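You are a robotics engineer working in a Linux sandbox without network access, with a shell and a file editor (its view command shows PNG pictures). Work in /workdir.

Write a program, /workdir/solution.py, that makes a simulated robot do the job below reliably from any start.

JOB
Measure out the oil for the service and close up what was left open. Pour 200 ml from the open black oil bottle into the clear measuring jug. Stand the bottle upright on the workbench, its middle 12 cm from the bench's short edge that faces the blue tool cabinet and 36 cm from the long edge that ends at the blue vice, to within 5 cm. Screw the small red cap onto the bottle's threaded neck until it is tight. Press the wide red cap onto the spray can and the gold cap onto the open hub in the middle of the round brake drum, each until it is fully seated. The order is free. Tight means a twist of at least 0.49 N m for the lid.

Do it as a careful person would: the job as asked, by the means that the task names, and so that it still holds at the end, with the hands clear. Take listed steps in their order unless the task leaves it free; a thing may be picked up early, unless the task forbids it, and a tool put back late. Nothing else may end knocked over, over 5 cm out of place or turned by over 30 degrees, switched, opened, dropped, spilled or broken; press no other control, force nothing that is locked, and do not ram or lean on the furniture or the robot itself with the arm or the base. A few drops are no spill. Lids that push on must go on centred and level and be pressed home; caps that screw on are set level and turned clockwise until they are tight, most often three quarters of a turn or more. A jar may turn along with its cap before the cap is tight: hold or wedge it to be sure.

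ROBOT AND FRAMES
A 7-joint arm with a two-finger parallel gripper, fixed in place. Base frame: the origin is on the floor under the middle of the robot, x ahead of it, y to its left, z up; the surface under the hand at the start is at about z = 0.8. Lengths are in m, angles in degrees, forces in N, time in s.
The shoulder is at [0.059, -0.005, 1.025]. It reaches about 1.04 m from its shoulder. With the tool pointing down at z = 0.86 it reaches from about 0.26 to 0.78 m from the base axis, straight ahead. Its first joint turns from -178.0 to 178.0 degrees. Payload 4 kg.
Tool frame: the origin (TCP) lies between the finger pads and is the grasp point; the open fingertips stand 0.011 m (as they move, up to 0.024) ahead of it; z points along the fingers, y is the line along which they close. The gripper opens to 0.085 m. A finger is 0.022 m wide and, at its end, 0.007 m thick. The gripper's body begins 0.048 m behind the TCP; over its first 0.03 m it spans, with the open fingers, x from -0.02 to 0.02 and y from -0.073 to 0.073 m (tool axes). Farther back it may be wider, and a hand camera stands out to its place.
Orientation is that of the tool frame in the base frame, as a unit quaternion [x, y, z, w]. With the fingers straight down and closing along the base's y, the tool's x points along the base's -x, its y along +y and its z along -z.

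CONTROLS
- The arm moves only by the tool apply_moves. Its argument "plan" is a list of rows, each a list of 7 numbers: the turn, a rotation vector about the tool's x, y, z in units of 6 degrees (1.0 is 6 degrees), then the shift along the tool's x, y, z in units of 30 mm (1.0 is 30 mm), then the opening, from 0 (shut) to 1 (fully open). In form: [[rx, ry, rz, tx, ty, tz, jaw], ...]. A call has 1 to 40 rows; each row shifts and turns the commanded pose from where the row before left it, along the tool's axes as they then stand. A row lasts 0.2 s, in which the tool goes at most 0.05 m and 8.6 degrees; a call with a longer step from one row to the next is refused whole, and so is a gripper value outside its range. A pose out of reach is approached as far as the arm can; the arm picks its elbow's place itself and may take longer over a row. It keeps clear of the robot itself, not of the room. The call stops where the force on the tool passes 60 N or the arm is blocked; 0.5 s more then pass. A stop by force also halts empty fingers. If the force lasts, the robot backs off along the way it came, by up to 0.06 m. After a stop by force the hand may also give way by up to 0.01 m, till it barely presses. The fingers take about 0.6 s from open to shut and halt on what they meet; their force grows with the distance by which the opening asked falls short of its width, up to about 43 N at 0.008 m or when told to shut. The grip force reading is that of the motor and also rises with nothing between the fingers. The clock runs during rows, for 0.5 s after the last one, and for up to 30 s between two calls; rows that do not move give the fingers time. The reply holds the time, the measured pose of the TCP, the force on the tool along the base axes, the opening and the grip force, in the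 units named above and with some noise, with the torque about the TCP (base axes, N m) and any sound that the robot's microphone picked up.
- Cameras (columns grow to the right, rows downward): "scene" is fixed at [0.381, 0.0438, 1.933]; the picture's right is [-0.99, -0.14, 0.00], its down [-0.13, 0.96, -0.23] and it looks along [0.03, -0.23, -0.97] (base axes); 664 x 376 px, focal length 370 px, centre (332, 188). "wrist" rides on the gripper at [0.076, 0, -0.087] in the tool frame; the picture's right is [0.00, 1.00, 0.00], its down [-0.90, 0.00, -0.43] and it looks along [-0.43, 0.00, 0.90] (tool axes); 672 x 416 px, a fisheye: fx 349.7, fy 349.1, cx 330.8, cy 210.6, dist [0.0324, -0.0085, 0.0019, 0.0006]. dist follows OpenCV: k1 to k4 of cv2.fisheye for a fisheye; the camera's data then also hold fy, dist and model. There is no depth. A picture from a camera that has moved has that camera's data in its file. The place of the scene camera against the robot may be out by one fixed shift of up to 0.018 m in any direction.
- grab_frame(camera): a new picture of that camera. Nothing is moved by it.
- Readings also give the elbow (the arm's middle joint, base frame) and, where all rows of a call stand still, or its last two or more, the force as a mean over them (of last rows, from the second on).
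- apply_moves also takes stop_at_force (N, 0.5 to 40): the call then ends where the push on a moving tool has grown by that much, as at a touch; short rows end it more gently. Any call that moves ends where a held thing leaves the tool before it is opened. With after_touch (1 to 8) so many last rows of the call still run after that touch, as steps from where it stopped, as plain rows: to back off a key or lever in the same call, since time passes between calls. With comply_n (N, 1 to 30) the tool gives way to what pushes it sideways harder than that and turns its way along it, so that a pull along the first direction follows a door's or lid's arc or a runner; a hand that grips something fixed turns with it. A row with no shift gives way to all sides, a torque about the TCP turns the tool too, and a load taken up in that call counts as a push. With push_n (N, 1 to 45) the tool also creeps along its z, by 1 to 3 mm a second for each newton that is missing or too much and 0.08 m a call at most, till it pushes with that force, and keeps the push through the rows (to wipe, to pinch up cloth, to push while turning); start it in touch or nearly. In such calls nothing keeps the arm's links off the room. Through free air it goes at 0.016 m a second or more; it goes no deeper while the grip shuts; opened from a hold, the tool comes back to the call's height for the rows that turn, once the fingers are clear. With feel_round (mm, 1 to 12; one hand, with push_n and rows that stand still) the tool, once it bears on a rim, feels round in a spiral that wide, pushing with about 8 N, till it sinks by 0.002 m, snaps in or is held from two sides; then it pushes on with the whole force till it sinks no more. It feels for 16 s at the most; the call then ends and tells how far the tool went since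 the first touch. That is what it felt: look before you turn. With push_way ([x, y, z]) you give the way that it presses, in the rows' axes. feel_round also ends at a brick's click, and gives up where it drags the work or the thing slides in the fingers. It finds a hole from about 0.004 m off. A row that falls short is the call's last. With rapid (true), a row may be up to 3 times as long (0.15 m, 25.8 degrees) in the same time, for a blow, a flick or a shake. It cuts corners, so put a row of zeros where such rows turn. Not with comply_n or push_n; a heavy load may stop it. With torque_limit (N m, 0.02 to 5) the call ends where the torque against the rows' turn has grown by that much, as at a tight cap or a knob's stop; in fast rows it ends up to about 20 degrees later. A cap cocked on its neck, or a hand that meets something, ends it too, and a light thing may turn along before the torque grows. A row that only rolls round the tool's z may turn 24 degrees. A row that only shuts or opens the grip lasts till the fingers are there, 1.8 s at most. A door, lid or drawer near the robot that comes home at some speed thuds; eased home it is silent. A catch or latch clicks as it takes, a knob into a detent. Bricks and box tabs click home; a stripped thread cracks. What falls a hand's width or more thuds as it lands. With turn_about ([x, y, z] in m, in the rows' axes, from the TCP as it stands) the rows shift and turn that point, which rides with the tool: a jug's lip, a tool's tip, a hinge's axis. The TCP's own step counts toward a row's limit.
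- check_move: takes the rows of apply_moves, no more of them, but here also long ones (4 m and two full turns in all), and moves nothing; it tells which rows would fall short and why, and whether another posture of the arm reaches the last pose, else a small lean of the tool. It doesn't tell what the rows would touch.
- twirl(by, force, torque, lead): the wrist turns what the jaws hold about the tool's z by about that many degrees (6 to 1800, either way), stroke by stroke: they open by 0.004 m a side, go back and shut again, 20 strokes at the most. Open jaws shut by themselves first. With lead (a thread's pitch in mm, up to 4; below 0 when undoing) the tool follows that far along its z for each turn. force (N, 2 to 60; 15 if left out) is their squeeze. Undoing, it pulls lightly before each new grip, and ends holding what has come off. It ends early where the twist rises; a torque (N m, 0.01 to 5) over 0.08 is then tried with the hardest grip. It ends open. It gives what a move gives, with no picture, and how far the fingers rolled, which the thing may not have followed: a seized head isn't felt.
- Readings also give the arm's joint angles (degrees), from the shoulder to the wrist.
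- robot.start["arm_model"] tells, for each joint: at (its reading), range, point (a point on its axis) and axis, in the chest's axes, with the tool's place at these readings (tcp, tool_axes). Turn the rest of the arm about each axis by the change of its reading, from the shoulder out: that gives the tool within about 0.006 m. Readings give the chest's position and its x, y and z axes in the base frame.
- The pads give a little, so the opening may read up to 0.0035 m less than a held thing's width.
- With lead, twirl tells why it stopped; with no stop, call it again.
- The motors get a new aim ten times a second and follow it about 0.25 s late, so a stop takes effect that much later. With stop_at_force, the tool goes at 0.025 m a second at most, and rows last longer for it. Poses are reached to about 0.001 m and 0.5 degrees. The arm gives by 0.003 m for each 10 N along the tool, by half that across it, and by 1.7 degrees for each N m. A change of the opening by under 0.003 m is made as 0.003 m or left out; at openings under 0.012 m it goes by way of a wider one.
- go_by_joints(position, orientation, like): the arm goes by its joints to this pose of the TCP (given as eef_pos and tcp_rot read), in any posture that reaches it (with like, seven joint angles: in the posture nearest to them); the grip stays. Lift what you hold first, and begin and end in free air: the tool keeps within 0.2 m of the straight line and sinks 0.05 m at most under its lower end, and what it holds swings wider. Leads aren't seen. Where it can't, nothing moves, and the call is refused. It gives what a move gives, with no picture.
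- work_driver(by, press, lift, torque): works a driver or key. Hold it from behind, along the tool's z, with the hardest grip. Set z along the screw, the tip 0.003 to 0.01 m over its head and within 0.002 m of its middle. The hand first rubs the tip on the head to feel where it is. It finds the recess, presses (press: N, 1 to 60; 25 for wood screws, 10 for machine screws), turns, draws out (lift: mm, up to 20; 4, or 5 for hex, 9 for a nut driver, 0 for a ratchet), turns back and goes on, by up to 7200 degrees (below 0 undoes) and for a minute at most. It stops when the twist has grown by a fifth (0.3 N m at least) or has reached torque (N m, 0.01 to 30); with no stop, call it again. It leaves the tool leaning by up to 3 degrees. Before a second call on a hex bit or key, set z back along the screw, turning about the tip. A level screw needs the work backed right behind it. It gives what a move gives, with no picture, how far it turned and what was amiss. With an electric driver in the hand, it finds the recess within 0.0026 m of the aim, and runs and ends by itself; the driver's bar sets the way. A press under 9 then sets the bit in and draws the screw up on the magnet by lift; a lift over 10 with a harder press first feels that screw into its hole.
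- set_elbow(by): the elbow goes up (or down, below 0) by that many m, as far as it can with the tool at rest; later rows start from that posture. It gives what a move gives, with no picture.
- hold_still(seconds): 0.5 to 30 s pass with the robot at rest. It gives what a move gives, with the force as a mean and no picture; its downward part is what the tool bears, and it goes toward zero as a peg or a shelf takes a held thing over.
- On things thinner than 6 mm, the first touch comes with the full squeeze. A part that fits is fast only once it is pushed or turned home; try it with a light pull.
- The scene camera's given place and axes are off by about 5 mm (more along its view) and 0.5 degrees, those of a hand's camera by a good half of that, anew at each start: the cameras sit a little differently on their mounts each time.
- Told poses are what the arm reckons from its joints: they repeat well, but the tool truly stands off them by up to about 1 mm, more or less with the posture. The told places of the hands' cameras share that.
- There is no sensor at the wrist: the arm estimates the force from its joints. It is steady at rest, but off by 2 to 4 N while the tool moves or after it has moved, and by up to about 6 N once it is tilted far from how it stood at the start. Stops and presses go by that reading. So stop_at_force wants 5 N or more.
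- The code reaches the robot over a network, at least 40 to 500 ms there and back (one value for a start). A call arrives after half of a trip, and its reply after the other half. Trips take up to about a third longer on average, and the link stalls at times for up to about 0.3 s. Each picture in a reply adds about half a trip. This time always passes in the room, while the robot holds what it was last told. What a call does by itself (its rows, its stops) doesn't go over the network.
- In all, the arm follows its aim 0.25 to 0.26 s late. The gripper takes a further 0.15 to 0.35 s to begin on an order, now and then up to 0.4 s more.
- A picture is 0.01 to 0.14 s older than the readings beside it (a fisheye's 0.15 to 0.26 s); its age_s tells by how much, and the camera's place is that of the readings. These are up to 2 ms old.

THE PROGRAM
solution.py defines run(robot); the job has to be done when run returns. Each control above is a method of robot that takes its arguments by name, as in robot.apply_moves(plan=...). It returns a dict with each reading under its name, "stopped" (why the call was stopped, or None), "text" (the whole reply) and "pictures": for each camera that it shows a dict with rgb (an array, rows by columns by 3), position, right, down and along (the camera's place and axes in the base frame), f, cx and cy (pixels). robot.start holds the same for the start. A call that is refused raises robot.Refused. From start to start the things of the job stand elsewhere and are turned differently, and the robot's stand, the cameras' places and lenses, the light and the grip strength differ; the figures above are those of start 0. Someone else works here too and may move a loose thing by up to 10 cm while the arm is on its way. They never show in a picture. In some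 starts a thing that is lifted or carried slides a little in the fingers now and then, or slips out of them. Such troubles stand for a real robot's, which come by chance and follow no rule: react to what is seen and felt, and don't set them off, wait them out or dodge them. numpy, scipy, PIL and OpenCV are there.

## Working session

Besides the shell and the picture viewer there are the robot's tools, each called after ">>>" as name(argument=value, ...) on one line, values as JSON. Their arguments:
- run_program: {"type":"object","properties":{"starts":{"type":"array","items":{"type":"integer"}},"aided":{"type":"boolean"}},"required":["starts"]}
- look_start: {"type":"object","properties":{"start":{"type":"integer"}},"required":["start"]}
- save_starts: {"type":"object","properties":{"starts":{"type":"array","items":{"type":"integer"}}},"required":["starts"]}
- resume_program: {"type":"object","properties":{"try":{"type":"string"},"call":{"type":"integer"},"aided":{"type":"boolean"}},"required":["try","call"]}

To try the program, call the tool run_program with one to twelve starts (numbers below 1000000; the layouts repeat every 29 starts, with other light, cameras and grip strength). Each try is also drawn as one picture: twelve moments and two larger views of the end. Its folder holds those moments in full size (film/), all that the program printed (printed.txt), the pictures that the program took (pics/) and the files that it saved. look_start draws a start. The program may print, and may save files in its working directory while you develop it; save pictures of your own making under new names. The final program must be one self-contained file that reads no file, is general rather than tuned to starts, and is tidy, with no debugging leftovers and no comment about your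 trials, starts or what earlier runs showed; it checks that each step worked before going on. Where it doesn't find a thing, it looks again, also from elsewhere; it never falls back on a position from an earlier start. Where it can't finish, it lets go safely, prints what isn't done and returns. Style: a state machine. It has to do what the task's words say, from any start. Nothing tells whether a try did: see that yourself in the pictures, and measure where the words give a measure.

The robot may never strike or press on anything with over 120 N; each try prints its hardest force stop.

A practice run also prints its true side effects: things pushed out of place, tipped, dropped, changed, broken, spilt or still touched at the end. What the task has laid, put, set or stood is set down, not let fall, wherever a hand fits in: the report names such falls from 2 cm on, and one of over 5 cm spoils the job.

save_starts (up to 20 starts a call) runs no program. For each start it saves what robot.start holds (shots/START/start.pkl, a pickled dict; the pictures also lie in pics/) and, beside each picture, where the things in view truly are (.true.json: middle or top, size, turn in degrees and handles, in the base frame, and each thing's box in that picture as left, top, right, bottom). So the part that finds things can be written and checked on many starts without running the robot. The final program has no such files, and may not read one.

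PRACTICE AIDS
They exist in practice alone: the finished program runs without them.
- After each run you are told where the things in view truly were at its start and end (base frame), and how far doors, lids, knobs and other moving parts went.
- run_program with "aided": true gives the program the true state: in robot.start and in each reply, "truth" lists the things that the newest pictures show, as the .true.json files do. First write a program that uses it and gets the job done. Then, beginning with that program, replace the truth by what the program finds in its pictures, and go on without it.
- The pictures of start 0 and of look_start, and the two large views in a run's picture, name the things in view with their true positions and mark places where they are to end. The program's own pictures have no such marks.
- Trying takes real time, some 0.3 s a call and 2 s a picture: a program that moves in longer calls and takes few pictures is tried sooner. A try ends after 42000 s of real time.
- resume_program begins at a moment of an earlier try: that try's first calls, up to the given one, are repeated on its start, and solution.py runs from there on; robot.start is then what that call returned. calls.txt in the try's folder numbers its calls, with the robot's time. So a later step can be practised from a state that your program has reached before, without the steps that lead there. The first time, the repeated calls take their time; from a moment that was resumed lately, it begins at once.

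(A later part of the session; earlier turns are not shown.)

```bash
cd /workdir; sed -n 1,420p dev/p6_job.py
```

```text
# --------------------------------------------------------------------------------------------------------- oil

OIL_WANTED, OIL_NEWTONS_PER_ML = 200, 0.00853
DRY_TILT, STEEPEST = 55, 102
# The millilitres that the bottle keeps at each tilt, with a broad side down.
TILTS = (0, 45, 60, 65, 70, 73, 76, 78, 80, 82, 94, STEEPEST)
KEPT = (949, 940, 913, 890, 852, 817, 765, 717, 648, 564, 84, 0)


class Gauge:
    """Reckons how much oil has run out, by weighing many guesses of the bottle's fill and of the flow."""

    def __init__(self, poured=0.0, left=None):
        """Begins with what is in the jug, and with what an earlier gauge took to be left in the bottle."""
        guesses = np.meshgrid(np.arange(150.0, 940, 3), np.geomspace(8, 26, 9), (0.85, 0.93, 1, 1.08, 1.16))
        self.left, self.briskness, self.scale = (guess.ravel() for guess in guesses)
        self.out = np.full(len(self.left), poured)
        self.misfit = ((self.left - left) / 25) ** 2 if left else 0 * self.left
        self.time, self.rest = 0.0, []

    def excess(self, tilt):
        """What each guess has over the lip's level."""
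        return np.maximum(0, self.scale * (self.left - np.interp(tilt, TILTS, KEPT)))

    def flow(self, tilt):
        return self.briskness * (self.excess(tilt) / 100) ** 1.5

    def advance(self, tilt, time):
        """Lets the oil run at this tilt up to a time."""
        for _ in range(8):
            flowed = self.flow(tilt) * max(0, time - self.time) / 8
            self.out, self.left = self.out + flowed, self.left - flowed / self.scale
        self.time = max(time, self.time)

    def weigh(self, newtons):
        """Takes in a force reading. Only those of one rest can be compared, since any move shifts them."""
        self.rest.append(newtons / OIL_NEWTONS_PER_ML - self.out)

    def misfits(self):
        return self.misfit + (len(self.rest) * np.var(self.rest, 0) / 3.0 ** 2 if self.rest else 0)

    def end_rest(self):
        self.misfit, self.rest = self.misfits(), []

    def weights(self):
        misfits = self.misfits()
        weights = np.exp((misfits.min() - misfits) / 2)
        return weights / weights.sum()

    def poured(self, tilt, ahead):
        """The millilitres that will be in the jug so many seconds ahead."""
        return float(self.weights() @ (self.out + ahead * self.flow(tilt)))

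    def head(self, tilt):
        return float(self.weights() @ self.excess(tilt))

    def remains(self):
        return float(self.weights() @ self.left)

    def tilt_for(self, excess):
        """The tilt at which this much, and hardly more, stands over the lip's level."""
        order = np.argsort(self.left)
        most = self.left[order][np.searchsorted(np.cumsum(self.weights()[order]), 0.97)]
        return float(np.interp(most - excess, KEPT[::-1], TILTS[::-1]))


# --------------------------------------------------------------------------------------------------------- job

# How a thing is held: its width as the jaws read it, the opening asked, the fingers' height over its foot.
Hold = namedtuple("Hold", "width ask low")
HOLDS = {"gold cap": Hold(0.0496, 0, 0.012), "wide cap": Hold(0.0625, 0.056, 0.012),
         "small cap": Hold(0.0393, 0, 0.003), "can": Hold(0.066, 0.06, 0.108), "bottle": Hold(0.033, 0, 0.199)}
SIDE_HOLD, FALLEN_GOLD_HOLD = Hold(0.0552, 0, 0.125), Hold(0.053, 0, 0.012)
# Where the hand can't stand a cap upright: the tilts and the heights over the bench at which it may be left instead,
# best first. The red caps then lie on their sides; the gold one, which can't, topples onto its foot.
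HALFWAY = {"wide cap": [(90, 0)], "small cap": [(90, 0)], "gold cap": [(50, 0.022), (180, 0)]}
# Each thing that is carried, as balls about its foot.
LOADS = {"gold cap": np.array([[0, 0, 0.015, 0.028]]), "wide cap": np.array([[0, 0, 0.022, 0.036]]),
         "small cap": np.array([[0, 0, 0.011, 0.021]]),
         "can": np.array([[0, 0, z, 0.033] for z in (0.02, 0.055, 0.09, 0.128)]),
         "bottle": np.array([[x, 0, z, 0.029] for x in (-0.032, 0, 0.032) for z in (0.02, 0.052, 0.084, 0.116, 0.148)]
                            + [[0, 0, 0.2, 0.022]])}
KILOGRAMS = {"gold cap": 0.05, "wide cap": 0.01, "small cap": 0.01, "can": 0.3, "bottle": 0.78}
# Where a cap is tried, about the place at which its seat was seen.
TAPS = [np.zeros(3), *circle(0.0013, 6), *circle(0.0025, 12)]
OPEN = 0.085
# How far the spray can may be set aside without having to go back.
CAN_PLAY = 0.04
TIGHT_TORQUE = 0.49
GOAL_FROM_CORNER = np.array([-0.12, -0.36, 0])
WEDGE_FROM_VICE = np.array([-0.092, -0.035, 0])
DUTIES = {"gold cap": "the gold cap is not pressed home on the hub",
          "wide cap": "the wide cap is not pressed home on the spray can",
          "oil": "the oil is not measured out",
          "small cap": "the small cap is not tight on the bottle",
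          "bottle": "the bottle does not stand at its place",
          "can": "the spray can is not back where it stood"}
AFTER = {"small cap": "oil", "bottle": "small cap", "can": "wide cap"}
# The failures after which a duty is given up. Those with an empty hand count twice, as they tend to recur.
PATIENCE = 10


def top_grip(name, azimuth, lean):
    """The tool's pose that holds a round thing from above, about the thing's foot."""
    hold, rot = HOLDS[name], leaning(azimuth, lean)
    edge = 0.011 * min(1, lean / 25)
    height = hold.low + (0.011 - edge) * np.sin(np.radians(lean))
    return height * UP - rot @ [-edge, 0, fingertip(hold.width)], rot


def side_grip(end, pitch):
    """The tool's pose that holds the bottle by its broad faces, coming from one end."""
    return SIDE_HOLD.low * UP - 0.026 * heading(end), leaning(end, 90 - pitch)


def tip_grip(name, tilt, azimuth, lean, width):
    """The tool's pose, about the foot of a fallen cap, that takes it with the very fingertips."""
    rot = turn([0, 1, 0], -tilt) @ leaning(azimuth, lean)
    pinch = 0.008 if name == "gold cap" and tilt > 135 else SHAPES[name].height / 2
    return pinch * UP - (fingertip(width) + 0.011 - SHAPES[name].height / 2) * rot[:, 2], rot


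def tipped(jug, way, side, tilt):
    """The bottle's pose when it tips toward the azimuth way, one broad side down, its lip over the jug."""
    rot = turn(UP, way + 90 * side) @ turn([1, 0, 0], side * tilt)
    height = np.interp(tilt, (0, 30, 45, 60, 75, 100), (0.315, 0.285, 0.26, 0.235, 0.21, 0.195))
    lip = jug + height * UP - np.interp(tilt, (0, 30, 45), (0.11, 0.05, 0.02)) * heading(way)
    return lip - rot @ [0, -side * 0.0165, 0.21], rot


def standing(grip, foot, azimuth):
    """The tool's pose, facing the azimuth, at which a thing in this grip stands upright on a place."""
    return chain((foot, turn(UP, azimuth - facing(grip[1]))), grip)


def as_load(name, pose):
    """A thing's balls in the tool frame, given its pose there."""
    balls = LOADS[name]
    masses = np.full(len(balls), KILOGRAMS[name] / len(balls))
    return np.column_stack([balls[:, :3] @ pose[1].T + pose[0], balls[:, 3], masses])


def ways_to_take(name, pose, grips, back=0.0):
    """Paths down to each grip on a thing and up again, beginning where the fingers are well above it."""
    top, paths = max((part @ pose[1][2]).max() for part in SHAPES[name].parts) + pose[0][2], []
    for grip in grips:
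        tool = chain(pose, grip)
        before, lift = backed(tool, back), top - tool[0][2] + 0.06
        paths.append([raised(before, lift), raised(before, lift / 2), before, tool, raised(tool, 0.05)])
    return paths


def ways_down(poses, grip):
    """Paths that bring a thing in this grip down to each pose, and take the empty hand away."""
    downs = [chain(pose, grip) for pose in poses]
    return [[raised(down, 0.12), raised(down, 0.06), down] + [raised(backed(down, 0.02), by) for by in (0, 0.08, 0.17)]
            for down in downs]


def ways_to_pour(jug, grip):
    """Paths that tip the bottle over the jug, their costs, and for each the first arguments of tipped()."""
    choices = list(product([jug + lift * UP for lift in (0, 0.035, 0.07)], range(0, 360, 10), (1, -1)))
    tilts = np.linspace(0, STEEPEST, 8)
    return ([[chain(tipped(*choice, tilt), grip) for tilt in tilts] for choice in choices],
            [50 * (place - jug)[2] for place, _, _ in choices], choices)


class Job:
    """The state machine. Each state is a method that returns the next state; a Trouble leads to recover."""

    def __init__(self, robot):
        self.robot, self.room = robot, Room()
        self.arm = Arm(robot, self.room)
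        self.eye = Eye(robot, self.arm, self.room)
        self.oil, self.oil_left, self.oil_unread = 0.0, None, False
        self.todo, self.duty = [duty for duty in DUTIES if duty != "can"], "survey"
        self.seated = set()
        self.failures, self.moves = Counter(), Counter()
        self.can_stood = self.spout = None

    def run(self):
        state = self.survey
        while state:
            try:
                state = state()
            except (Trouble, self.robot.Refused, LookupError, ValueError) as trouble:
                print("%s: %s" % (state.__name__, trouble))
                self.failures[self.duty] += 1 if self.eye.held else 2
                state = self.recover if sum(self.failures.values()) < 8 * PATIENCE else None
        for duty in self.todo:
            print("Not done:", DUTIES[duty])

    # States: the course of the job

    def survey(self):
        """Finds the things on the bench, looking again from other places for those that are missed."""
        self.duty = "survey"
        covered = self.seated | {CAPS[name].seat for name in self.seated - {"small cap"}}
        names = [name for name in LOOSE if name not in covered]
        for swing in (0, 12, -12):
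            names = self.eye.survey(names, swing + 2 * self.failures["survey"])
            if not names:
                break
        return self.choose

    def choose(self):
        hopeful = [duty for duty in self.todo if self.failures[duty] < PATIENCE]
        ready = [duty for duty in hopeful if AFTER.get(duty) not in hopeful]
        if not ready:
            return self.finish
        self.duty = min(ready, key=lambda duty: (duty not in self.seated, self.failures[duty]))
        if self.duty in self.seated:
            return self.wedge if self.duty == "small cap" else self.check_cap
        if self.duty == "oil":
            return self.check_oil if self.oil_unread else self.take_bottle
        return {"bottle": self.check_bottle, "can": self.return_can}.get(self.duty, self.take_cap)

    def recover(self):
        """Frees the hand of whatever it still holds, and begins anew with a look at the bench."""
        arm = self.arm
        arm.wait()
        name = next(iter(self.eye.held), None)
        if name and arm.grips() and name not in self.seated:
            self.moves["unload"] += 1
            if self.moves["unload"] < 4:
                self.unload(name)
            else:
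                arm.touch(raised(arm.pose, -0.5), 7)
        self.moves["unload"] = 0
        self.let_go()
        for _ in range(2):
            arm.rise(0.05)
        return self.survey if self.failures["survey"] < PATIENCE else self.finish

    def finish(self):
        self.arm.rise(0.05)

    # States: the caps

    def take_cap(self):
        name, cap = self.duty, CAPS[self.duty]
        seat = self.eye.place_of(cap.seat)
        pose = self.eye.look_at(name)
        if name != "small cap" and self.eye.on_seat(name):
            self.seated.add(name)
            return self.check_cap
        if slant(pose) > 1 or self.eye.perched(name) or self.can_is_aside():
            return self.fetch_cap
        grips, costs = [], []
        for lean in (0,) if name == "small cap" else (0, 15, 25, 35, 45, 55):
            grip = top_grip(name, 0, lean)
            onward = self.arm.price(self.ways_onto(seat, grip), skip=(cap.seat, name), load=as_load(name, undo(grip)))
            grips += [top_grip(name, azimuth, lean) for azimuth in AROUND]
            costs += [onward + lean / 60] * len(AROUND)
        if min(costs) == np.inf:
            raise Trouble("the hand can't get at the %s" % cap.seat)
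        if self.price_of_taking(name, pose, grips, costs) == np.inf:
            return self.take_cap if self.shift_can(name, grips, costs, (CAN_PLAY,)) else self.fetch_cap
        self.arm.sounds, self.moves["miss with " + name] = "", 0
        self.take(name, grips, costs, HOLDS[name])
        return self.set_cap

    def fetch_cap(self):
        """Brings a cap that has fallen over, or stands in an awkward place, to a free place and nearer to upright."""
        name, eye = self.duty, self.eye
        self.count(name, 14, "the %s does not come to stand upright" % name)
        pose, height, back = eye.things[name], SHAPES[name].height, 0.03 * eye.perched(name)
        ways = [(FALLEN_GOLD_HOLD if name == "gold cap" else HOLDS[name], (0, 180), 0)]
        if tilt_of(pose) == 90 and not back:
            ways += [(Hold(height, height - 0.008, 0), (90, -90), 0), (HOLDS[name], (0, 180), 18)]
        poses, prices = self.spare_poses(name)
        blocked = []
        for hold, azimuths, askew in ways:
            spins = [turn(UP, spin) for spin in AROUND] if back or is_level(pose) else \
                [turn(pose[1][2], spin) for spin in {askew, -askew}]
            grips, costs, plain = [], [], []
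            for azimuth, lean in product(azimuths, (-52, -45, -35, 0, 20, 35, 45, 55, 68)):
                grip = tip_grip(name, slant(pose), azimuth, lean, hold.width)
                onward = self.arm.price(ways_down(poses, grip), prices, skip=(name, "bench"))
                for spin in spins:
                    grips.append(chain(((LEVEL - spin) @ (height / 2 * UP), spin), grip))
                    costs.append(onward + abs(lean) / 100 + askew / 6 + 10 * abs(pose[1][2] @ grips[-1][1][:, 1]))
                    plain.append(grip)
            if self.price_of_taking(name, pose, grips, costs, back) < np.inf:
                self.hold(name, undo(plain[self.take(name, grips, costs, hold, back)]))
                self.put_down(name, poses, prices)
                return self.return_can if self.can_is_aside() else self.take_cap
            blocked += zip(grips, costs)
        if name == "wide cap" and not back and self.shift_can(name, *zip(*blocked), (CAN_PLAY, 0.1, 0.16)):
            return self.take_cap
        raise Trouble("the hand can't get at the %s" % name)

    def return_can(self):
        """Stands the spray can where it stood before it had to make room."""
        if apart(self.eye.look_at("can")[0], self.can_stood) > CAN_PLAY + 0.005:
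            offsets = [np.zeros(3), *circle(0.025, 8)]
            self.shift("can", [(self.can_stood + offset, LEVEL) for offset in offsets], [0] + [1] * 8)
            return self.return_can
        self.todo.remove("can")
        return self.choose

    def set_cap(self):
        arm, eye, name, cap = self.arm, self.eye, self.duty, CAPS[self.duty]
        paths = self.ways_onto(eye.place_of(cap.seat), undo(eye.held[name]))
        path = paths[arm.reach(paths, skip=(cap.seat,))]
        view = self.watch_load(name)
        moved = eye.spot(cap.seat, view)
        if moved is None:
            raise Trouble("the %s is not where it was" % cap.seat)
        if moved > 0.015:
            self.count("follow " + cap.seat, 8, "the %s does not stay in place" % cap.seat)
            return self.set_cap
        foot = at(eye.place_of(cap.seat), cap.home)
        home = standing(undo(eye.held[name]), foot, facing(path[2][1]))
        arm.trace([raised(home, cap.rim - cap.home + 0.03)])
        if not self.lower_onto_seat(home):
            arm.withdraw(0.05)
            self.count("miss with " + name, 1, "the %s does not find its seat" % name)
            return self.set_cap
        if name == "small cap":
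            self.seated.add(name)
            return self.run_down
        high = arm.p[2] > home[0][2] + cap.short
        arm.press(cap.push, 10)
        if high and "snap" not in arm.sounds:
            raise Trouble("the %s may be cocked" % name)
        self.seated.add(name)
        eye.note(name, (foot, LEVEL))
        self.let_go()
        arm.withdraw(0.08)
        return self.check_cap

    def check_cap(self):
        """A push-on cap is home when it shows on its seat and has been heard to snap."""
        self.seated.discard(self.duty)
        self.eye.look_at(self.duty)
        if not self.eye.perched(self.duty):
            raise Trouble("the %s has come off its seat" % self.duty)
        self.seated.add(self.duty)
        if "snap" not in self.arm.sounds:
            return self.press_cap
        self.todo.remove(self.duty)
        return self.choose

    def press_cap(self):
        """Presses the cap home from above with the shut fingertips. One that won't go is taken off, to be set anew."""
        arm, name = self.arm, self.duty
        top = self.eye.place_of(name) + SHAPES[name].height * UP
        choices = [(azimuth, lean) for azimuth in AROUND for lean in (0, 15, 25, 35, 45)]
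        paths = []
        for azimuth, lean in choices:
            rot = leaning(azimuth, lean)
            tool = top - rot @ [-0.011 * min(1, lean / 10), 0, fingertip(0.01)], rot
            paths.append([raised(tool, 0.06), raised(tool, 0.006), raised(tool, -0.01)])
        path = paths[arm.reach(paths, [lean / 60 for _, lean in choices], skip=(name, CAPS[name].seat))]
        arm.grip(0)
        arm.trace([path[1]], 0.02)
        for force in (15, 25, 35, 45):
            if "snap" not in arm.sounds:
                arm.press(force, 12)
        arm.withdraw(0.06)
        arm.grip(OPEN)
        if "snap" in arm.sounds:
            return self.check_cap
        self.seated.discard(name)
        self.count("take off " + name, 4, "the %s does not snap home" % name)
        return self.fetch_cap

    def run_down(self):
        """Turns the small cap down its thread, until the bottle goes round with it."""
        arm, eye = self.arm, self.eye
        for _ in range(4):
            before = eye.things["bottle"]
            arm.roll([10] * 29, push_n=CAPS["small cap"].push)
            view = eye.past_load(eye.snap())
            guesses = [(before[0], turn(UP, yaw)) for yaw in range(0, 180, 20)]
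            pose, quality = best_fit(SHAPES["bottle"], [view], guesses, level_spread(0.008, 12))
            if quality < SHAPES["bottle"].sure:
                raise Trouble("the bottle does not show under the hand")
            eye.note("bottle", pose)
            if abs(wrapped(azimuth_of(pose[1][:, 0]) - azimuth_of(before[1][:, 0]), 180)) > 8:
                self.let_go()
                arm.withdraw(0.05)
                return self.wedge
            arm.grip(0.06)
            arm.withdraw(0.0)
            arm.roll([-20] * 14 + [-10])
            arm.grip(0)
        raise Trouble("the small cap does not take the thread")

    def wedge(self):
        """Carries the bottle by its cap to the vice, whose back keeps it from turning, and tightens the cap there."""
        arm, eye = self.arm, self.eye
        start, vice = eye.look_at("bottle"), eye.things["vice"]
        back = (start[0] if apart(start[0], self.goal()) < 0.025 else self.goal()), start[1]
        grips = [raised(top_grip("small cap", end, 0), CAPS["small cap"].home - 0.008) for end in (0, 180)]
        paths, costs, choices = [], [], []
        for grip in grips:
            for yaw in (90, -90):
                for lift, aside in ((0.022, 0.02), (0.022, 0.035), (0.022, 0.005), (0.05, 0.02), (0.1, 0.02)):
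                    end = chain(vice, (WEDGE_FROM_VICE, turn(UP, yaw)))
                    near = end[0] + vice[1] @ [-aside, 0, 0], end[1]
                    far = near[0] + vice[1] @ [0, -0.07, 0], end[1]
                    way = [start, *line(start, far, count=5), *line(far, near, count=2), *line(near, far, count=2),
                           *line(far, back, count=5)]
                    way = [chain(raised(pose, lift), grip) for pose in way]
                    paths.append([raised(way[0], 0.03), *way[:8], rolled(way[7], 50), *way[7:]])
                    costs.append(20 * lift)
                    choices.append((grip, chain(end, grip)))
        index = arm.reach(paths, costs, skip=("bottle", "bench"), load=as_load("bottle", undo(grips[0])),
                          laden=set(range(1, 18)) - {9}, wanted=0.015, least=0.002)
        path, (grip, snug) = paths[index], choices[index]
        if arm.touch(chain(start, grip), 10):
            raise Trouble("the hand met something on its way to the small cap")
        arm.grip(0)
        self.hold("bottle", undo(grip))
        self.check_hold("small cap", HOLDS["small cap"])
        arm.trace(path[1:9], 0.015, 5)
        self.watch_load("bottle")
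        if np.linalg.norm(eye.held["bottle"][0] - undo(grip)[0]) > 0.008:
```

```bash
cd /workdir; sed -n 420,803p dev/p6_job.py
```

```text
        if np.linalg.norm(eye.held["bottle"][0] - undo(grip)[0]) > 0.008:
            raise Trouble("the bottle has slid in the fingers")
        tight = self.tighten(snug, vice[1])
        self.hold("bottle", rolled(eye.held["bottle"], facing(path[8][1]) - facing(arm.rot)))
        arm.trace([(path[12][0], arm.rot), *path[12:]], 0.012, 4)
        self.watch_load("bottle")
        self.set_down("bottle", standing(undo(eye.held["bottle"]), back[0], facing(arm.rot)))
        arm.withdraw(0.08)
        if not tight:
            raise Trouble("the small cap did not come tight")
        self.todo.remove("small cap")
        return self.choose

    # States: the bottle and the oil

    def check_bottle(self):
        if apart(self.eye.look_at("bottle")[0], self.goal()) > 0.038:
            return self.take_bottle
        self.todo.remove("bottle")
        return self.choose

    def take_bottle(self):
        self.count("take " + self.duty, 14, "the bottle has been taken up too often")
        bottle = self.eye.look_at("bottle")
        poses, prices = self.goal_poses()
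        grips, costs = [], []
        for pitch in (12, 20, 28, 36):
            grip = side_grip(0, pitch)
            load = as_load("bottle", undo(grip))
            onward = self.arm.price(ways_down(poses, grip), prices, skip=("bottle", "bench"), load=load, laden=range(3))
            if self.duty == "oil":
                pours = ways_to_pour(self.eye.place_of("jug"), grip)[:2]
                onward += self.arm.price(*pours, skip=("bottle",), load=load, wanted=0.02)
            grips += [grip, side_grip(180, pitch)]
            costs += [onward + abs(pitch - 22) / 40] * 2
        if self.price_of_taking("bottle", bottle, grips, costs, 0.02) == np.inf and self.moves["bottle"] < 3:
            poses = [(bottle[0] + share * (self.goal() - bottle[0]), bottle[1] @ turn(UP, yaw))
                     for share in (0.4, 1) for yaw in range(-90, 91, 30)]
            self.shift("bottle", poses, [self.price_of_taking("bottle", pose, grips, costs, 0.02) for pose in poses])
            return self.take_bottle
        self.take("bottle", grips, costs, SIDE_HOLD, 0.02)
        return self.find_jug if self.duty == "oil" else self.stand_bottle

    def find_jug(self):
        """With the bottle upright in the hand, looks where the jug stands."""
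        arm, eye = self.arm, self.eye
        grip, jug = undo(eye.held["bottle"]), eye.place_of("jug")
        paths, costs = [], []
        for azimuth in AROUND:
            for height in (0.05, 0.11, 0.17):
                for column in (125, 537):
                    p, rot = standing(grip, at(jug, height), azimuth)
                    paths.append([eye.sighting(jug + 0.04 * UP, rot, (column, 215), p[2])])
                    costs.append(10 * height + 5 * eye.blocked(paths[-1][0], jug + 0.02 * UP, ("jug",)))
        arm.reach(paths, costs, grip[1][2], least=0.02, wanted=0.05)
        view = self.watch_load("bottle")
        moved = eye.spot("jug", view)
        if moved is None:
            raise Trouble("the jug is not where it was")
        if moved > 0.03:
            return self.find_jug
        return self.aim if self.fit_to_pour() else self.stand_bottle

    def aim(self):
        """Brings the lip over the jug, short of the tilt at which oil runs, and looks whether all is still in place."""
        arm, eye = self.arm, self.eye
        grip = undo(eye.held["bottle"])
        paths, costs, choices = ways_to_pour(eye.place_of("jug"), grip)
        self.spout = choices[arm.reach(paths, costs, grip[1][2], wanted=0.02)]
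        self.watch_load("bottle")
        if self.fit_to_pour():
            self.tip(DRY_TILT)
            moved = eye.spot("jug", self.watch_load("bottle"))
            if self.fit_to_pour() and (moved or 0) < 0.012:
                return self.pour
            self.tip(0)
        self.count("aim", 6, "the bottle does not come to hang right over the jug")
        return self.find_jug

    def pour(self):
        """Tips the bottle step by step, and meters the oil by how the load lightens while the arm is at rest."""
        arm, gauge = self.arm, Gauge(self.oil, self.oil_left)
        target, steps = OIL_WANTED - 4, 0
        try:
            self.tip(gauge.tilt_for(min(80, target - self.oil + 30)))
            gauge.advance(0, arm.reply["time"] - 0.1)
            arm.wait()
            while (missing := target - gauge.poured(self.tilt(), 1.4)) > 0 and len(gauge.rest) < 25 and steps < 20:
                was = self.tilt()
                if len(gauge.rest) >= 4 and gauge.head(was) < min(35, 2 * missing):
                    gauge.end_rest()
                    self.tip(max(was + 0.5, gauge.tilt_for(min(125, missing + 30))))
                    gauge.advance(was, arm.reply["time"] - 0.1)
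                    steps += 1
                weight = arm.wait(0.7)[2]
                gauge.advance(self.tilt(), arm.reply["time"] - 0.35)
                gauge.weigh(weight)
        finally:
            gauge.end_rest()
            gauge.advance(self.tilt(), arm.reply["time"] + 0.9)
            self.oil, self.oil_left, self.oil_unread = gauge.poured(0, 0), gauge.remains(), True
            if arm.grips():
                self.tip(0)
        return self.stand_bottle

    def stand_bottle(self):
        self.put_down("bottle", *self.goal_poses())
        return self.choose

    def check_oil(self):
        """Reads how much the jug holds; where its level can't be made out, what was metered has to do."""
        seen = self.eye.oil_in_jug() or self.eye.oil_in_jug()
        self.oil, self.oil_unread = self.oil if seen is None else seen, False
        print("The jug holds %.0f ml, as %s." % (self.oil, "metered" if seen is None else "seen"))
        if self.oil > OIL_WANTED - 8:
            self.todo.remove("oil")
        else:
            self.count("top up", 4, "the oil does not reach its mark")
        return self.choose

    # Places and ways

    def goal(self):
        return self.eye.corner[0] + self.eye.corner[1] @ GOAL_FROM_CORNER

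    def goal_poses(self):
        """Poses of the bottle at and close around its goal, with their costs."""
        choices = [(offset, yaw) for offset in [np.zeros(3), *circle(0.022, 6)] for yaw in AROUND[::2]]
        return ([(self.goal() + offset, self.eye.corner[1] @ turn(UP, yaw)) for offset, yaw in choices],
                [40 * np.linalg.norm(offset) for offset, _ in choices])

    def spare_poses(self, name):
        """Poses at free places, with their costs. A cap that has to lie is laid so that the hand can stand it up."""
        righting = [tip_grip(name, 90, azimuth, lean, HOLDS[name].width) for azimuth, lean in ((0, -45), (180, 55))]
        poses, costs = [], []
        for place, yaw in product(self.eye.free_places(), AROUND[1::2]):
            for rank, (tilt, height) in enumerate([(0, 0), *HALFWAY.get(name, ())]):
                poses.append(raised(resting(name, place, tilt, azimuth_of(-place) + yaw), height))
                onward = min(10, self.price_of_taking(name, poses[-1], righting, 0)) if tilt == 90 else 0
                costs.append(5 * rank ** 2 + onward)
        return poses, costs

    def ways_onto(self, seat, grip):
        """Paths that bring the cap onto its seat, each beginning where the seat is in view."""
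        cap, paths = CAPS[self.duty], []
        for azimuth in AROUND:
            home = standing(grip, at(seat, cap.home), azimuth_of(seat) + azimuth)
            over = raised(home, cap.rim - cap.home + 0.03)
            look = self.eye.sighting(at(seat, cap.rim), home[1], (331, 130), over[0][2] + 0.04)
            turns = [rolled(home, by) for by in range(50, 301, 50)] if self.duty == "small cap" else []
            paths.append([look, over, home] + turns)
        return paths

    def taking(self, name):
        """The limits for ways_to_take: the thing and what it rests on are no obstacles, and its weight is lifted."""
        under = (CAPS[name].seat,) if self.eye.perched(name) else ()
        return {"skip": (name, "bench", *under), "load": np.array([[0, 0, 0, 0, KILOGRAMS[name]]]), "laden": (4,)}

    def price_of_taking(self, name, pose, grips, costs, back=0.0):
        return self.arm.price(ways_to_take(name, pose, grips, back), costs, **self.taking(name))

    # Steps that the states share

    def take(self, name, grips, costs, hold, back=0.0, lift=0.05):
        """Grips a thing in the best of several ways (the tool's poses about its foot), lifts it and tells which."""
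        arm, eye = self.arm, self.eye
        tilt = tilt_of(eye.things[name])
        for _ in range(4):
            index = arm.reach(ways_to_take(name, eye.things[name], grips, back), costs, **self.taking(name))
            view = eye.snap()
            moved = eye.spot(name, view)
            if moved is None:
                eye.look_at(name)
            elif not eye.follow_others(name, view) and moved < 0.008:
                break
        else:
            raise Trouble("the %s does not stay in place" % name)
        if tilt_of(eye.things[name]) != tilt:
            raise Trouble("the %s has turned over" % name)
        over, _, before, tool, _ = ways_to_take(name, eye.things[name], [grips[index]], back)[0]
        arm.trace([over])
        eye.handled.add(name)
        met = arm.touch(before, 10) or (back and arm.touch(tool, 10))
        if met and not (eye.perched(name) and np.linalg.norm(arm.p - tool[0]) < 0.008):
            raise Trouble("the hand met something on its way to the %s" % name)
        arm.grip(hold.ask)
        p, rot = chain(undo(arm.pose), eye.things[name])
        self.hold(name, (p - (p + rot @ (grips[index][0][2] * UP))[1] * LEVEL[1], rot))
        self.check_hold(name, hold)
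        arm.trace([raised(arm.pose, lift)], 0.015)
        self.check_hold(name, hold)
        return index

    def can_is_aside(self):
        return self.duty == "wide cap" and "can" in self.todo

    def shift_can(self, name, grips, costs, distances):
        """Sets the spray can aside, if that makes room for the hand at a cap. Tells whether it did."""
        eye, cap = self.eye, self.eye.things[name]
        if self.moves["can"] > 5 or "wide cap" in self.seated or apart(eye.place_of("can"), cap[0]) > 0.25:
            return False
        can = eye.look_at("can")
        if not self.moves["can"]:
            self.can_stood = can[0]
        poses, prices = [], []
        for distance in distances:
            for place in self.can_stood + circle(distance, 12):
                if eye.elbow_room(place[None, :2], ("can",))[0] > SHAPES["can"].radius:
                    poses.append((place, LEVEL))
                    eye.note("can", poses[-1])
                    prices.append(3 * (distance > CAN_PLAY) + self.price_of_taking(name, cap, grips, costs))
        eye.note("can", can)
        if min(prices, default=np.inf) == np.inf:
            return False
        if max(distances) > CAN_PLAY and "can" not in self.todo:
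            self.todo.append("can")
        self.shift("can", poses, prices)
        return True

    def shift(self, name, poses, costs):
        """Takes a thing from above, carries it low over the bench and stands it at the best of several poses."""
        arm, start = self.arm, self.eye.things[name]
        if min(costs) == np.inf:
            raise Trouble("there is no better place for the %s" % name)
        leans = (25, 35, 50) if name == "can" else (0, 20, 35)
        grips = [top_grip(name, azimuth, lean) for lean in leans for azimuth in AROUND]
        self.moves[name] += 1
        self.take(name, grips, np.repeat(leans, len(AROUND)) / 100, HOLDS[name], lift=0.018)
        grip, paths, prices = undo(self.eye.held[name]), [], []
        now = chain(raised(arm.pose, -0.018), self.eye.held[name])
        if apart(now[0], start[0]) > 0.01:
            raise Trouble("the %s was moved" % name)
        for pose, cost in zip(poses, costs):
            for lift in (0.018, 0.05, 0.1, 0.18):
                way = [raised(step, lift) for step in (now, *line(now, pose, count=6))] + [pose, raised(pose, 0.07)]
                paths.append([chain(step, grip) for step in way])
                prices.append(cost + 15 * lift + 3 * apart(now[0], pose[0]) + angle_between(now[1], pose[1]) / 300)
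        options = arm.options(paths, prices, ("bench",), here=True, wanted=0.02, least=0.004)
        if not options:
            raise Trouble("no way found to set the %s aside" % name)
        *way, down, clear = paths[options[0][1]]
        arm.trace(way, 0.015, 5)
        self.set_down(name, down)
        arm.trace([clear], 0.02)

    def count(self, move, most, complaint):
        """Keeps a move from being repeated without end."""
        self.moves[move] += 1
        if self.moves[move] > most:
            raise Trouble(complaint)

    def check_hold(self, name, hold):
        if not self.arm.grips() or abs(self.arm.width - hold.width) > 0.005:
            raise Trouble("the fingers don't hold the %s" % name)

    def hold(self, name, pose):
        self.eye.forget(name)
        self.eye.held = {name: pose}
        self.arm.load = as_load(name, pose)

    def let_go(self):
        self.arm.grip(OPEN)
        self.eye.held, self.eye.dangles, self.arm.load = {}, False, NO_LOAD

    def watch_load(self, name):
        """Looks whether the load has slid in the fingers. Gives the view, with the load masked out."""
        view = self.eye.snap()
        if not self.arm.grips():
            raise Trouble("the %s has left the fingers" % name)
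        self.hold(name, self.eye.refit_load(name, view))
        return self.eye.past_load(view)

    def unload(self, name):
        """Sets the load down right below if it hangs low over a vacant place, and else at a free place."""
        arm, eye = self.arm, self.eye
        eye.follow_others(name, self.watch_load(name))
        if not eye.dangles:
            arm.withdraw(0.02)
        pose = chain(arm.pose, eye.held[name])
        rest = settled(name, pose)
        balls = as_load(name, rest)
        vacant = eye.on_bench(rest[0][:2], 0.035) and self.room.gap(balls[:, :3], balls[:, 3], ("bench",)) > 0
        if vacant and pose[0][2] < rest[0][2] + 0.08 and angle_between(pose[1], rest[1]) < 25:
            self.set_down(name, chain(rest, undo(eye.held[name])))
        else:
            arm.rise(0.04)
            self.put_down(name, *self.spare_poses(name))

    def put_down(self, name, poses, costs):
        """Carries the load to the best of several poses, sets it down there and takes the hand away."""
        arm, eye = self.arm, self.eye
        for _ in range(3):
            before = eye.held[name]
            index = arm.reach(ways_down(poses, undo(before)), costs, None if name in CAPS else before[1][:, 2],
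                              skip=("bench",), laden=range(3))
            if name in CAPS:
                break
            if not eye.follow_others(name, self.watch_load(name)) and angle_between(before[1], eye.held[name][1]) < 3:
                break
        path = ways_down([poses[index]], undo(eye.held[name]))[0]
        if 1 < slant(poses[index]) < 89:
            arm.trace([path[2]], 0.02)
            arm.wait()
            eye.note(name, resting(name, poses[index][0], 0, 0))
            self.let_go()
        else:
            self.set_down(name, path[2])
        arm.trace([backed(arm.pose, 0.02), path[-1]], 0.02)

    def set_down(self, name, down):
        """Lowers the load until the bench bears it, and lets go."""
        arm, doubt = self.arm, 0.045 if self.eye.dangles else 0.015
        arm.trace([raised(down, min(arm.p[2] - down[0][2], 0.05))], 0.02)
        if not arm.touch(raised(down, -doubt), 7) or arm.p[2] > down[0][2] + doubt:
            raise Trouble("the %s does not come to stand" % name)
        self.eye.note(name, settled(name, chain(arm.pose, self.eye.held[name])))
        self.let_go()

    def lower_onto_seat(self, home):
        """Lowers the cap toward the tool's pose at which it is home. Tells whether it has gone over its seat.

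        On the hub's rim the gold cap feels round. That would rock the bottle, so the small cap taps about instead.
        """
        arm, name, cap = self.arm, self.duty, CAPS[self.duty]
        for aside in TAPS if name == "small cap" else TAPS[:1]:
            aim = home[0] + aside, home[1]
            arm.trace([raised(aim, cap.rim - cap.home + 0.008)], 0.02)
            if not arm.touch(raised(aim, -0.009), 7, 0.0025):
                return False
            if name == "gold cap" and arm.p[2] > home[0][2] + cap.short and "snap" not in arm.sounds:
                arm.press(10, 5, feel_round=6)
            self.check_hold(name, HOLDS[name])
            if arm.p[2] < home[0][2] + cap.short + 0.003 or "snap" in arm.sounds:
                return True
        return False

    def fit_to_pour(self):
        """Whether the fingers are still well on the bottle's flat sides."""
        place = undo(self.eye.held["bottle"])[0]
        return abs(place[0]) < 0.036 and place[2] < SIDE_HOLD.low + 0.016 and self.arm.width > SIDE_HOLD.width - 0.002

    def tilt(self):
        return slant(chain(self.arm.pose, self.eye.held["bottle"]))

    def tip(self, end):
        """Tips the bottle to this tilt, along the way that keeps its lip over the jug."""
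        start, grip = self.tilt(), undo(self.eye.held["bottle"])
        tilts = np.linspace(start, end, 2 + int(abs(end - start) / 5))[1:]
        self.arm.trace([chain(tipped(*self.spout, tilt), grip) for tilt in tilts], 0.045, 8)

    def twist(self, by, **options):
        """Turns the tool clockwise about the vertical and gives the torque against that."""
        self.arm.follow([(self.arm.p, turn(UP, -by) @ self.arm.rot)], 0.004, 0.51 * abs(by), **options)
        return self.arm.reply["torque"][2]

    def tighten(self, snug, vice_axes):
        """Bears down on the bottle, its foot against the vice, and turns its cap. Tells whether that came tight.

        The torque's reading errs anew after every move, so means are compared: in free air, and under load.
        """
        arm, free = self.arm, self.arm.pose
        toward, along, _ = vice_axes.T
        slack = []
        for _ in range(3):
            self.twist(-6)
            slack += [self.twist(2) for _ in range(3)]
        arm.trace([raised((snug[0] - 0.006 * toward, snug[1]), 0.008), raised(snug, 0.004)], 0.004)
        push = float(np.clip(0.55 * arm.reply["grasp_force"], 14, 22))
        arm.press(push, 8)
        cap, lean = arm.p - 0.008 * UP, turn(along, -4)
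        jammed = cap + lean @ (arm.p - cap) + 0.002 * toward - 0.004 * along, lean @ arm.rot
        arm.follow([jammed], 0.004, 2, push_n=push)
        readings, most = [], 0.0
        while len(readings) < 20 and most < TIGHT_TORQUE + 0.22:
            readings.append(self.twist(2, push_n=push) - np.mean(slack))
            most = max(most, sum(readings[-5:]) / 5)
        upright = leaning(facing(arm.rot), 0)
        arm.withdraw(0.012)
        arm.trace([(free[0], upright)], 0.006, 2)
        return most > TIGHT_TORQUE + 0.09


def run(robot):
    Job(robot).run()
```

```bash
cd /workdir; cat dev/p5_eye.py
```

```text
# --------------------------------------------------------------------------------------------------------- eye

# What takes up room around each thing's foot: (x, y of one end, x, y of the other, radius, height).
BULK = {
    "small cap": [(0, 0, 0, 0, 0.02, 0.022)],
    "wide cap": [(0, 0, 0, 0, 0.033, 0.046)],
    "gold cap": [(0, 0, 0, 0, 0.028, 0.03)],
    "drum": [(0, 0, 0, 0, 0.094, 0.049), (0, 0, 0, 0, 0.068, 0.068)],
    "can": [(0, 0, 0, 0, 0.033, 0.145), (0, 0, 0, 0, 0.015, 0.161)],
    "jug": [(0, 0, 0, 0, 0.06, 0.145), (-0.06, 0, 0.09, 0, 0.013, 0.145)],
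    "bottle": [(-0.032, 0, 0.032, 0, 0.029, 0.175), (0, 0, 0, 0, 0.022, 0.226)],
    "vice": [(0, -0.02, 0, 0.02, 0.065, 0.015), (-0.04, -0.06, -0.04, 0.06, 0.025, 0.015),
             (0.04, -0.06, 0.04, 0.06, 0.025, 0.015), (-0.045, -0.02, -0.045, 0.02, 0.02, 0.07),
             (-0.02, 0, 0.09, 0, 0.042, 0.1), (0.057, -0.05, 0.057, 0.05, 0.035, 0.127),
             (0.13, -0.07, 0.13, 0.07, 0.015, 0.1)],
}
# What a cap goes on, the height of that seat's top and of the cap's foot when it is on, the push that sets it, and
# how far short of home it may stop unpressed. A cap that stops higher stands cocked, or on the seat's rim.
Cap = namedtuple("Cap", "seat rim home push short")
CAPS = {"gold cap": Cap("drum", 0.068, 0.060, 24, 0.0027), "wide cap": Cap("can", 0.161, 0.130, 14, 0.004),
        "small cap": Cap("bottle", 0.223, 0.205, 18, 0.004)}
LOOSE = ("drum", "bottle", "jug", "can", "wide cap", "gold cap", "small cap")
CLUTTER_HEIGHT = 0.08
AROUND = range(-165, 181, 15)
# The camera's places for a survey: distance from the base axis, azimuth from the bench's middle, height, lean.
SURVEY = ((0.43, -22, 0.55, -18), (0.43, 22, 0.55, -18), (0.53, 24, 0.52, -3), (0.66, 15, 0.5, 4),
          (0.66, -15, 0.5, 4), (0.53, -24, 0.52, -3))


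class Eye:
    """Takes pictures, and keeps track of where the things are and of what the hand holds."""

    def __init__(self, robot, arm, room):
        self.robot, self.arm, self.room = robot, arm, room
        self.lens = Lens(robot.start["pictures"]["wrist"])
        scene = robot.start["pictures"]["scene"]
        place, along = np.array(scene["position"]), np.array(scene["along"])
        self.middle = place + along * (BENCH_Z - place[2]) / along[2]
        self.mount, self.tint, self.corner = np.zeros(6), None, None
        self.bare = None
        self.things, self.held, self.dangles = {}, {}, False
        self.handled = set()

    def place_of(self, name):
        if name not in self.things:
            raise Trouble("the %s has not been found" % name)
        return self.things[name][0]

    def note(self, name, pose):
        self.things[name] = pose
        foot, rot = pose
        if tilt_of(pose):
            shape, middle = SHAPES[name], middle_of(name, pose)
            top = middle[2] - BENCH_Z + shape.radius
            self.room.put(name, (middle[:2], middle[:2], np.hypot(shape.radius, shape.height / 2), top))
            return
        self.room.put(name, *[((foot + rot @ [x0, y0, 0])[:2], (foot + rot @ [x1, y1, 0])[:2], radius,
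                               foot[2] - BENCH_Z + height) for x0, y0, x1, y1, radius, height in BULK[name]])

    def forget(self, name):
        self.things.pop(name, None)
        self.room.things.pop(name, None)

    def may_have_fallen(self, name):
        return name in CAPS and name in self.handled

    def tilts(self, name):
        """How a thing may rest, apart from upside down: a red cap that has fallen may lie on its side."""
        return (0, 90) if self.may_have_fallen(name) and name != "gold cap" else (0,)

    def perched(self, name):
        """Whether a cap rests on something other than the bench."""
        return name in CAPS and name in self.things and \
            middle_of(name, self.things[name])[2] > BENCH_Z + SHAPES[name].radius + 0.012

    def snap(self):
        """A new view, taken at rest."""
        self.arm.wait()
        view = View(self.robot.grab_frame(camera="wrist")["pictures"]["wrist"], self.arm.width, self.mount)
        if self.tint is not None:
            view.balance(self.tint)
        return view

    def past_load(self, view):
        for name, pose in self.held.items():
            view.hide(SHAPES[name], chain(self.arm.pose, pose))
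        return view

    def refit_load(self, name, view):
        """How the load sits in the hand (its pose in the tool frame), seeing that it may have slid on the pads."""
        held, whole = self.held[name], copy(view)
        whole.free = np.ones_like(view.free)
        if name != "bottle":
            return self.refit_cap(name, held, whole)
        if slant(held) < 140:
            return self.refit_bottle(held, whole)
        cap = chain(held, CAP_ON_BOTTLE)
        place, rot = self.refit_cap("small cap", cap, whole)
        return chain((place, rot if angle_between(rot, cap[1]) > 6 else cap[1]), undo(CAP_ON_BOTTLE))

    def refit_cap(self, name, held, view):
        """Fits a cap between the fingers. The more it is seen end-on, the clearer a tilt has to show to be believed."""
        tool, shape = self.arm.pose, SHAPES[name]
        parts, rims = shape.parts, [TOP_RIMS[name]] if name in TOP_RIMS else []
        if name == "wide cap":
            squeeze = LEVEL + ((self.arm.width - 0.002) / 0.0634 - 1) * np.outer(held[1][1], held[1][1])
            parts, rims = [parts[0] @ squeeze], [rims[0] @ squeeze]
        shape = Shape(shape.sure, shape.height, parts, rims, colour=None if name == "gold cap" else shape.colour)
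        guesses = [chain(tool, (held[0] + 0.006 * way[[0, 2, 1]], held[1])) for way in (np.zeros(3), *circle(1, 6))]
        found = [best_fit(shape, [view], guesses, np.array([0.006, 0.001, 0.006, 0.3, spin, 0]), tool[1])
                 for spin in (0.5, 7)]
        end_on = (180 - slant(held)) / 300
        pose, quality = found[found[1][1] > (1.1 + end_on) * found[0][1]]
        return chain(undo(tool), pose) if quality > 0.75 * shape.sure else held

    def refit_bottle(self, held, view):
        """Fits the bottle in a grip from its end: first roughly to softened edges, from many guesses, then finely.

        Where it doesn't show and the jaws have closed in, it has slid down and dangles by its neck.
        """
        tool, shape, soft = self.arm.pose, BOTTLE_IN_HAND, copy(view)
        soft.edges = 3 * cv2.GaussianBlur(view.edges, (0, 0), 4)
        spread = np.array([0.01, 0.001, 0.01, 0.3, 6, 0])
        slid = [chain(tool, chain((np.zeros(3), turn([0, 1, 0], swing)), (held[0] - sunk * held[1][:, 2], held[1])))
                for swing in range(-20, 21, 10) for sunk in (-0.01, 0.005, 0.02, 0.035, 0.05)]
        found = []
        for guesses, reach in (([chain(tool, held)], 0.3), ([chain(tool, held)], 1), (slid, 1)):
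            rough = best_fit(shape, [soft], guesses, reach * spread, tool[1])[0]
            found.append(best_fit(shape, [view], [rough], spread / 5, tool[1]))
        pose, quality = max(found, key=lambda result: result[1])
        self.dangles = quality <= shape.sure and self.arm.width < 0.052
        if self.dangles:
            pose = backed(tool, 0.028)[0] - 0.195 * UP, turn(UP, facing(tool[1]))
        return chain(undo(tool), pose) if quality > shape.sure or self.dangles else held

    def on_bench(self, xy, margin=0.0):
        inside = ((xy - self.corner[0][:2]) @ self.corner[1][:2, :2] < -margin).all(-1)
        return inside & (np.linalg.norm(xy, axis=-1) < 1.08)

    def vacant(self, xy, name):
        """Where on the bench a thing might stand, given the others."""
        room = Room()
        room.things = {other: self.room.things[other] for other in self.things if not self.perched(other)}
        points = np.concatenate([xy, np.full(xy.shape[:-1] + (1,), BENCH_Z + 0.012)], -1)
        return self.on_bench(xy, 0.012) & (room.gap(points[..., None, :], 0, (name, "bench")) > 0.012)

    def survey(self, names, swing=0.0):
        """Looks over the whole bench from above and notes where these things are. Gives those that it missed."""
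        if self.corner is None:
            self.room.put("unknown", (self.middle[:2], self.middle[:2], 2.0, 0.225))
        views = []
        for reach, aside, height, lean in SURVEY:
            choices = [(out, down, inward, roll) for out in (0, 0.06) for down in (0, 0.07) for inward in (0, 0.5)
                       for roll in (0, 25, -25)]
            poses = []
            for out, down, inward, roll in choices:
                azimuth = azimuth_of(self.middle) + swing + aside * (1 - inward)
                place = at((reach + out) * heading(azimuth), height - down)
                poses.append([camera_pose(place, azimuth + roll, lean - 90 * out)])
            self.arm.reach(poses, np.abs(choices) @ [8, 8, 2, 0.02])
            views.append(self.snap())
        if self.corner is None:
            views.append(View(self.robot.start["pictures"]["wrist"]))
            self.mount, self.tint = find_mount(views), bench_tint(views)
            for view in views:
                view.correct(self.mount)
                view.balance(self.tint)
        chart = Chart(views, 0.6 * heading(azimuth_of(self.middle)), 0.6)
        if self.corner is None:
            self.find_bench(chart)
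            self.room.things.pop("unknown")
        known = dict(self.things)
        for name in names:
            self.forget(name)
        for name in names:
            pose, quality = locate(name, chart, lambda xy: self.vacant(xy, name), self.tilts(name))
            if quality > SHAPES[name].sure:
                self.note(name, self.with_handle(views, pose) if name == "jug" else pose)
        missed = [name for name in names if name not in self.things]
        for name in set(missed) & set(known):
            self.note(name, known[name])
        astray = [name for name in missed if self.may_have_fallen(name) and self.look_around(name)]
        self.map_clutter(chart)
        return [name for name in missed if not any(name in (cap, CAPS[cap].seat) for cap in astray)]

    def find_bench(self, chart):
        """Finds the vice, then the two edges that meet at it. The corner's x axis points out over the short edge."""
        vice, quality = locate("vice", chart, lambda xy: np.linalg.norm(xy, axis=-1) < 0.9)
        guess = vice[0] + vice[1] @ [0.065, 0.11, 0], vice[1]
        corner, sharp = best_fit(SHAPES["corner"], chart.views, [guess], level_spread(0.03, 3))
        if quality < SHAPES["vice"].sure or sharp < SHAPES["corner"].sure:
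            raise Trouble("the bench's corner with the vice was not found")
        self.corner = corner
        self.note("vice", fit(SHAPES["vice"], chart.views, (vice[0], corner[1]), level_spread(0.004))[0])

    @staticmethod
    def with_handle(views, jug):
        poses = [(jug[0], turn(UP, yaw)) for yaw in range(0, 360, 30)]
        return best_fit(SHAPES["handle"], views, poses, level_spread(0, 16))[0]

    def map_clutter(self, chart):
        """Whatever is neither bench nor flat blue cloth nor a known thing is taken as something to keep clear of."""
        for view in chart.views:
            for name, pose in self.things.items():
                view.hide(SHAPES[name], pose, 5)
        (bench, count), (cloth, _) = chart.layer("bench", 0.012), chart.layer("blue", 0.012)
        xy = chart.grid.points(0)[..., :2]
        odd = (bench + cloth < 0.25 * count) & self.on_bench(xy, 0.02)
        odd = cv2.morphologyEx(np.uint8(odd), cv2.MORPH_OPEN, np.ones((7, 7)))
        distance = (ndimage.distance_transform_edt(1 - odd) - ndimage.distance_transform_edt(odd)) * chart.grid.cell
        self.room.layers = [(chart.grid, distance, CLUTTER_HEIGHT)] if odd.any() else []
        covered = cv2.morphologyEx(np.uint8(bench < 0.5 * count), cv2.MORPH_OPEN, np.ones((3, 3)))
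        self.bare = chart.grid, ndimage.distance_transform_edt(1 - covered) * chart.grid.cell

    def elbow_room(self, xy, skip=()):
        """How far the bench is bare around these places."""
        points = np.concatenate([xy, np.full(xy.shape[:-1] + (1,), BENCH_Z + 0.02)], -1)
        room = np.minimum(Grid.read(*self.bare, xy), self.room.gap(points[..., None, :], 0, ("bench", *skip)))
        return np.where(self.on_bench(xy, 0.08), room, -1)

    def free_places(self):
        """The roomiest places on the bench within easy reach."""
        grid = self.bare[0]
        xy = grid.points(0)[..., :2]
        room = np.where(np.abs(np.linalg.norm(xy, axis=-1) - 0.515) < 0.165, self.elbow_room(xy), -1)
        for _ in range(5):
            place = grid.peak(room)[0]
            room[np.linalg.norm(xy - place, axis=-1) < 0.08] = -1
            yield at(place, 0)

    def spot(self, name, view, tilts=()):
        """Finds a thing at or near its last known place. Gives how far it has moved, or None."""
        shape, before = SHAPES[name], self.things[name]

        def nearby(xy):
            return self.vacant(xy, name) & (np.linalg.norm(xy - before[0][:2], axis=-1) < 0.15)

        spin = 6 if name == "bottle" or tilt_of(before) == 90 else 0
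        pose, quality = best_fit(shape, [view], [before], level_spread(0.006, spin))
        other, better = locate(name, Chart([view], before[0], 0.22), nearby, tilts or (tilt_of(before),))
        if better > quality + (0.01 if tilt_of(other) == 90 else 0.05):
            pose, quality = (self.with_handle([view], other) if name == "jug" else other), better
        if quality < shape.sure:
            return None
        self.note(name, pose)
        return apart(pose[0], before[0])

    def follow_others(self, name, view):
        """Finds anew the other things that should show in a view and don't. Tells whether any has moved."""
        moved = []
        for other, pose in list(self.things.items()):
            shape = SHAPES[other]
            if other in LOOSE and other != name and shape.outline(view, pose)[3].mean() > 0.75 \
                    and not self.blocked(self.arm.pose, middle_of(other, pose), (other,)) \
                    and fit(shape, [view], pose, level_spread(0.004), 3)[1] < 0.65 * shape.sure:
                moved.append(self.spot(other, view) or 0)
        return max(moved, default=0) > 0.008

    def sighting(self, target, rot, pixel, tcp_z):
        """The tool's pose with these axes and at this height from which a point shows at a pixel."""
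        ray = rot @ CAMERA_AXES.T @ self.lens.ray(pixel)
        lens = rot @ CAMERA_AT
        return target + ray * (tcp_z + lens[2] - target[2]) / min(ray[2], -0.05) - lens, rot

    def blocked(self, pose, target, skip):
        """Whether something stands between the camera and a point."""
        sight = np.linspace(pose[0] + pose[1] @ CAMERA_AT, target, 12)[:-1]
        return bool(self.room.gap(sight, 0.02, skip) < 0)

    def face(self, name, distance, steep, aside=0.0):
        """Takes the empty hand to where it has a good view of a thing, and gives that view."""
        foot = self.place_of(name)
        target = middle_of(name, self.things[name])
        choices = [(swing, lift) for swing in range(-150, 181, 30) for lift in (0, 15, 30) if steep + lift <= 100]
        poses, costs = [], []
        for swing, lift in choices:
            azimuth, lean = azimuth_of(foot) + swing, 90 - steep - lift
            poses.append([camera_pose(target - distance * leaning(azimuth, lean)[:, 2], azimuth, lean - 8)])
            costs.append(abs(swing - aside) / 90 + lift / 20 + 5 * self.blocked(poses[-1][0], target, (name,)))
        self.arm.reach(poses, costs, least=0.03, wanted=0.07)
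        return self.snap()

    def look_at(self, name):
        """Goes and finds a thing anew, if need be from several sides."""
        for distance, aside in ((0.33, 0), (0.4, 50), (0.45, -50)):
            view = self.face(name, distance, 70, aside)
            if self.spot(name, view, self.tilts(name)) is not None:
                pose = self.things[name]
                if self.may_have_fallen(name) and tilt_of(pose) != 90 and not self.perched(name):
                    self.note(name, resting(name, middle_of(name, pose), 180 * shows_hollow(name, view, pose), 0))
                    self.spot(name, view)
                self.follow_others(name, view)
                return self.things[name]
        raise Trouble("the %s is not where it was" % name)

    def look_around(self, name):
        """Looks for a cap that may have fallen onto its seat, or against it. Tells whether it is there."""
        seat = CAPS[name].seat
        views = [self.face(seat, 0.2 + SHAPES[seat].height / 2, 60, aside) for aside in (0, 90, -90)]
        pose, quality = locate_astray(name, views, self.place_of(seat), SHAPES[seat].height + 0.04)
        if quality > SHAPES[name].sure:
            self.note(name, pose)
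            if self.on_seat(name):
                self.note(name, (at(middle_of(name, pose), CAPS[name].home), LEVEL))
        return quality > SHAPES[name].sure

    def on_seat(self, name):
        """Whether a cap sits level and centred on its seat."""
        pose, home = self.things[name], (at(self.place_of(CAPS[name].seat), CAPS[name].home), LEVEL)
        return is_level(pose) and np.linalg.norm(middle_of(name, pose) - middle_of(name, home)) < 0.008

    def oil_in_jug(self):
        """Reads the oil's level from close by, from side after side until three readings agree. None if none do."""
        jug = self.look_at("jug")[0]
        target, readings, taken = jug + 0.03 * UP, [], []
        choices = [(distance, azimuth) for distance in (0.19, 0.23, 0.28) for azimuth in AROUND]
        poses = [[camera_pose(target - distance * leaning(azimuth, 45)[:, 2], azimuth, 25)]
                 for distance, azimuth in choices]
        costs = [25 * distance + 9 * self.blocked(pose, jug + 0.045 * heading(azimuth + 180), ("jug",))
                 for (distance, azimuth), (pose,) in zip(choices, poses)]
        for _ in range(6):
            stale = [sum(3 * max(0, 1 - abs(wrapped(azimuth - other)) / 40) for other in taken)
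                     for _, azimuth in choices]
            taken.append(choices[self.arm.reach(poses, np.add(costs, stale), least=0.025, wanted=0.04)][1])
            readings.append(read_oil(self.snap(), jug))
            known = np.sort([reading for reading in readings if reading is not None])
            if len(known) > 2 and min(known[2:] - known[:-2]) < 9:
                return float(known[np.argmin(known[2:] - known[:-2]):][:3].mean())
        return None
```

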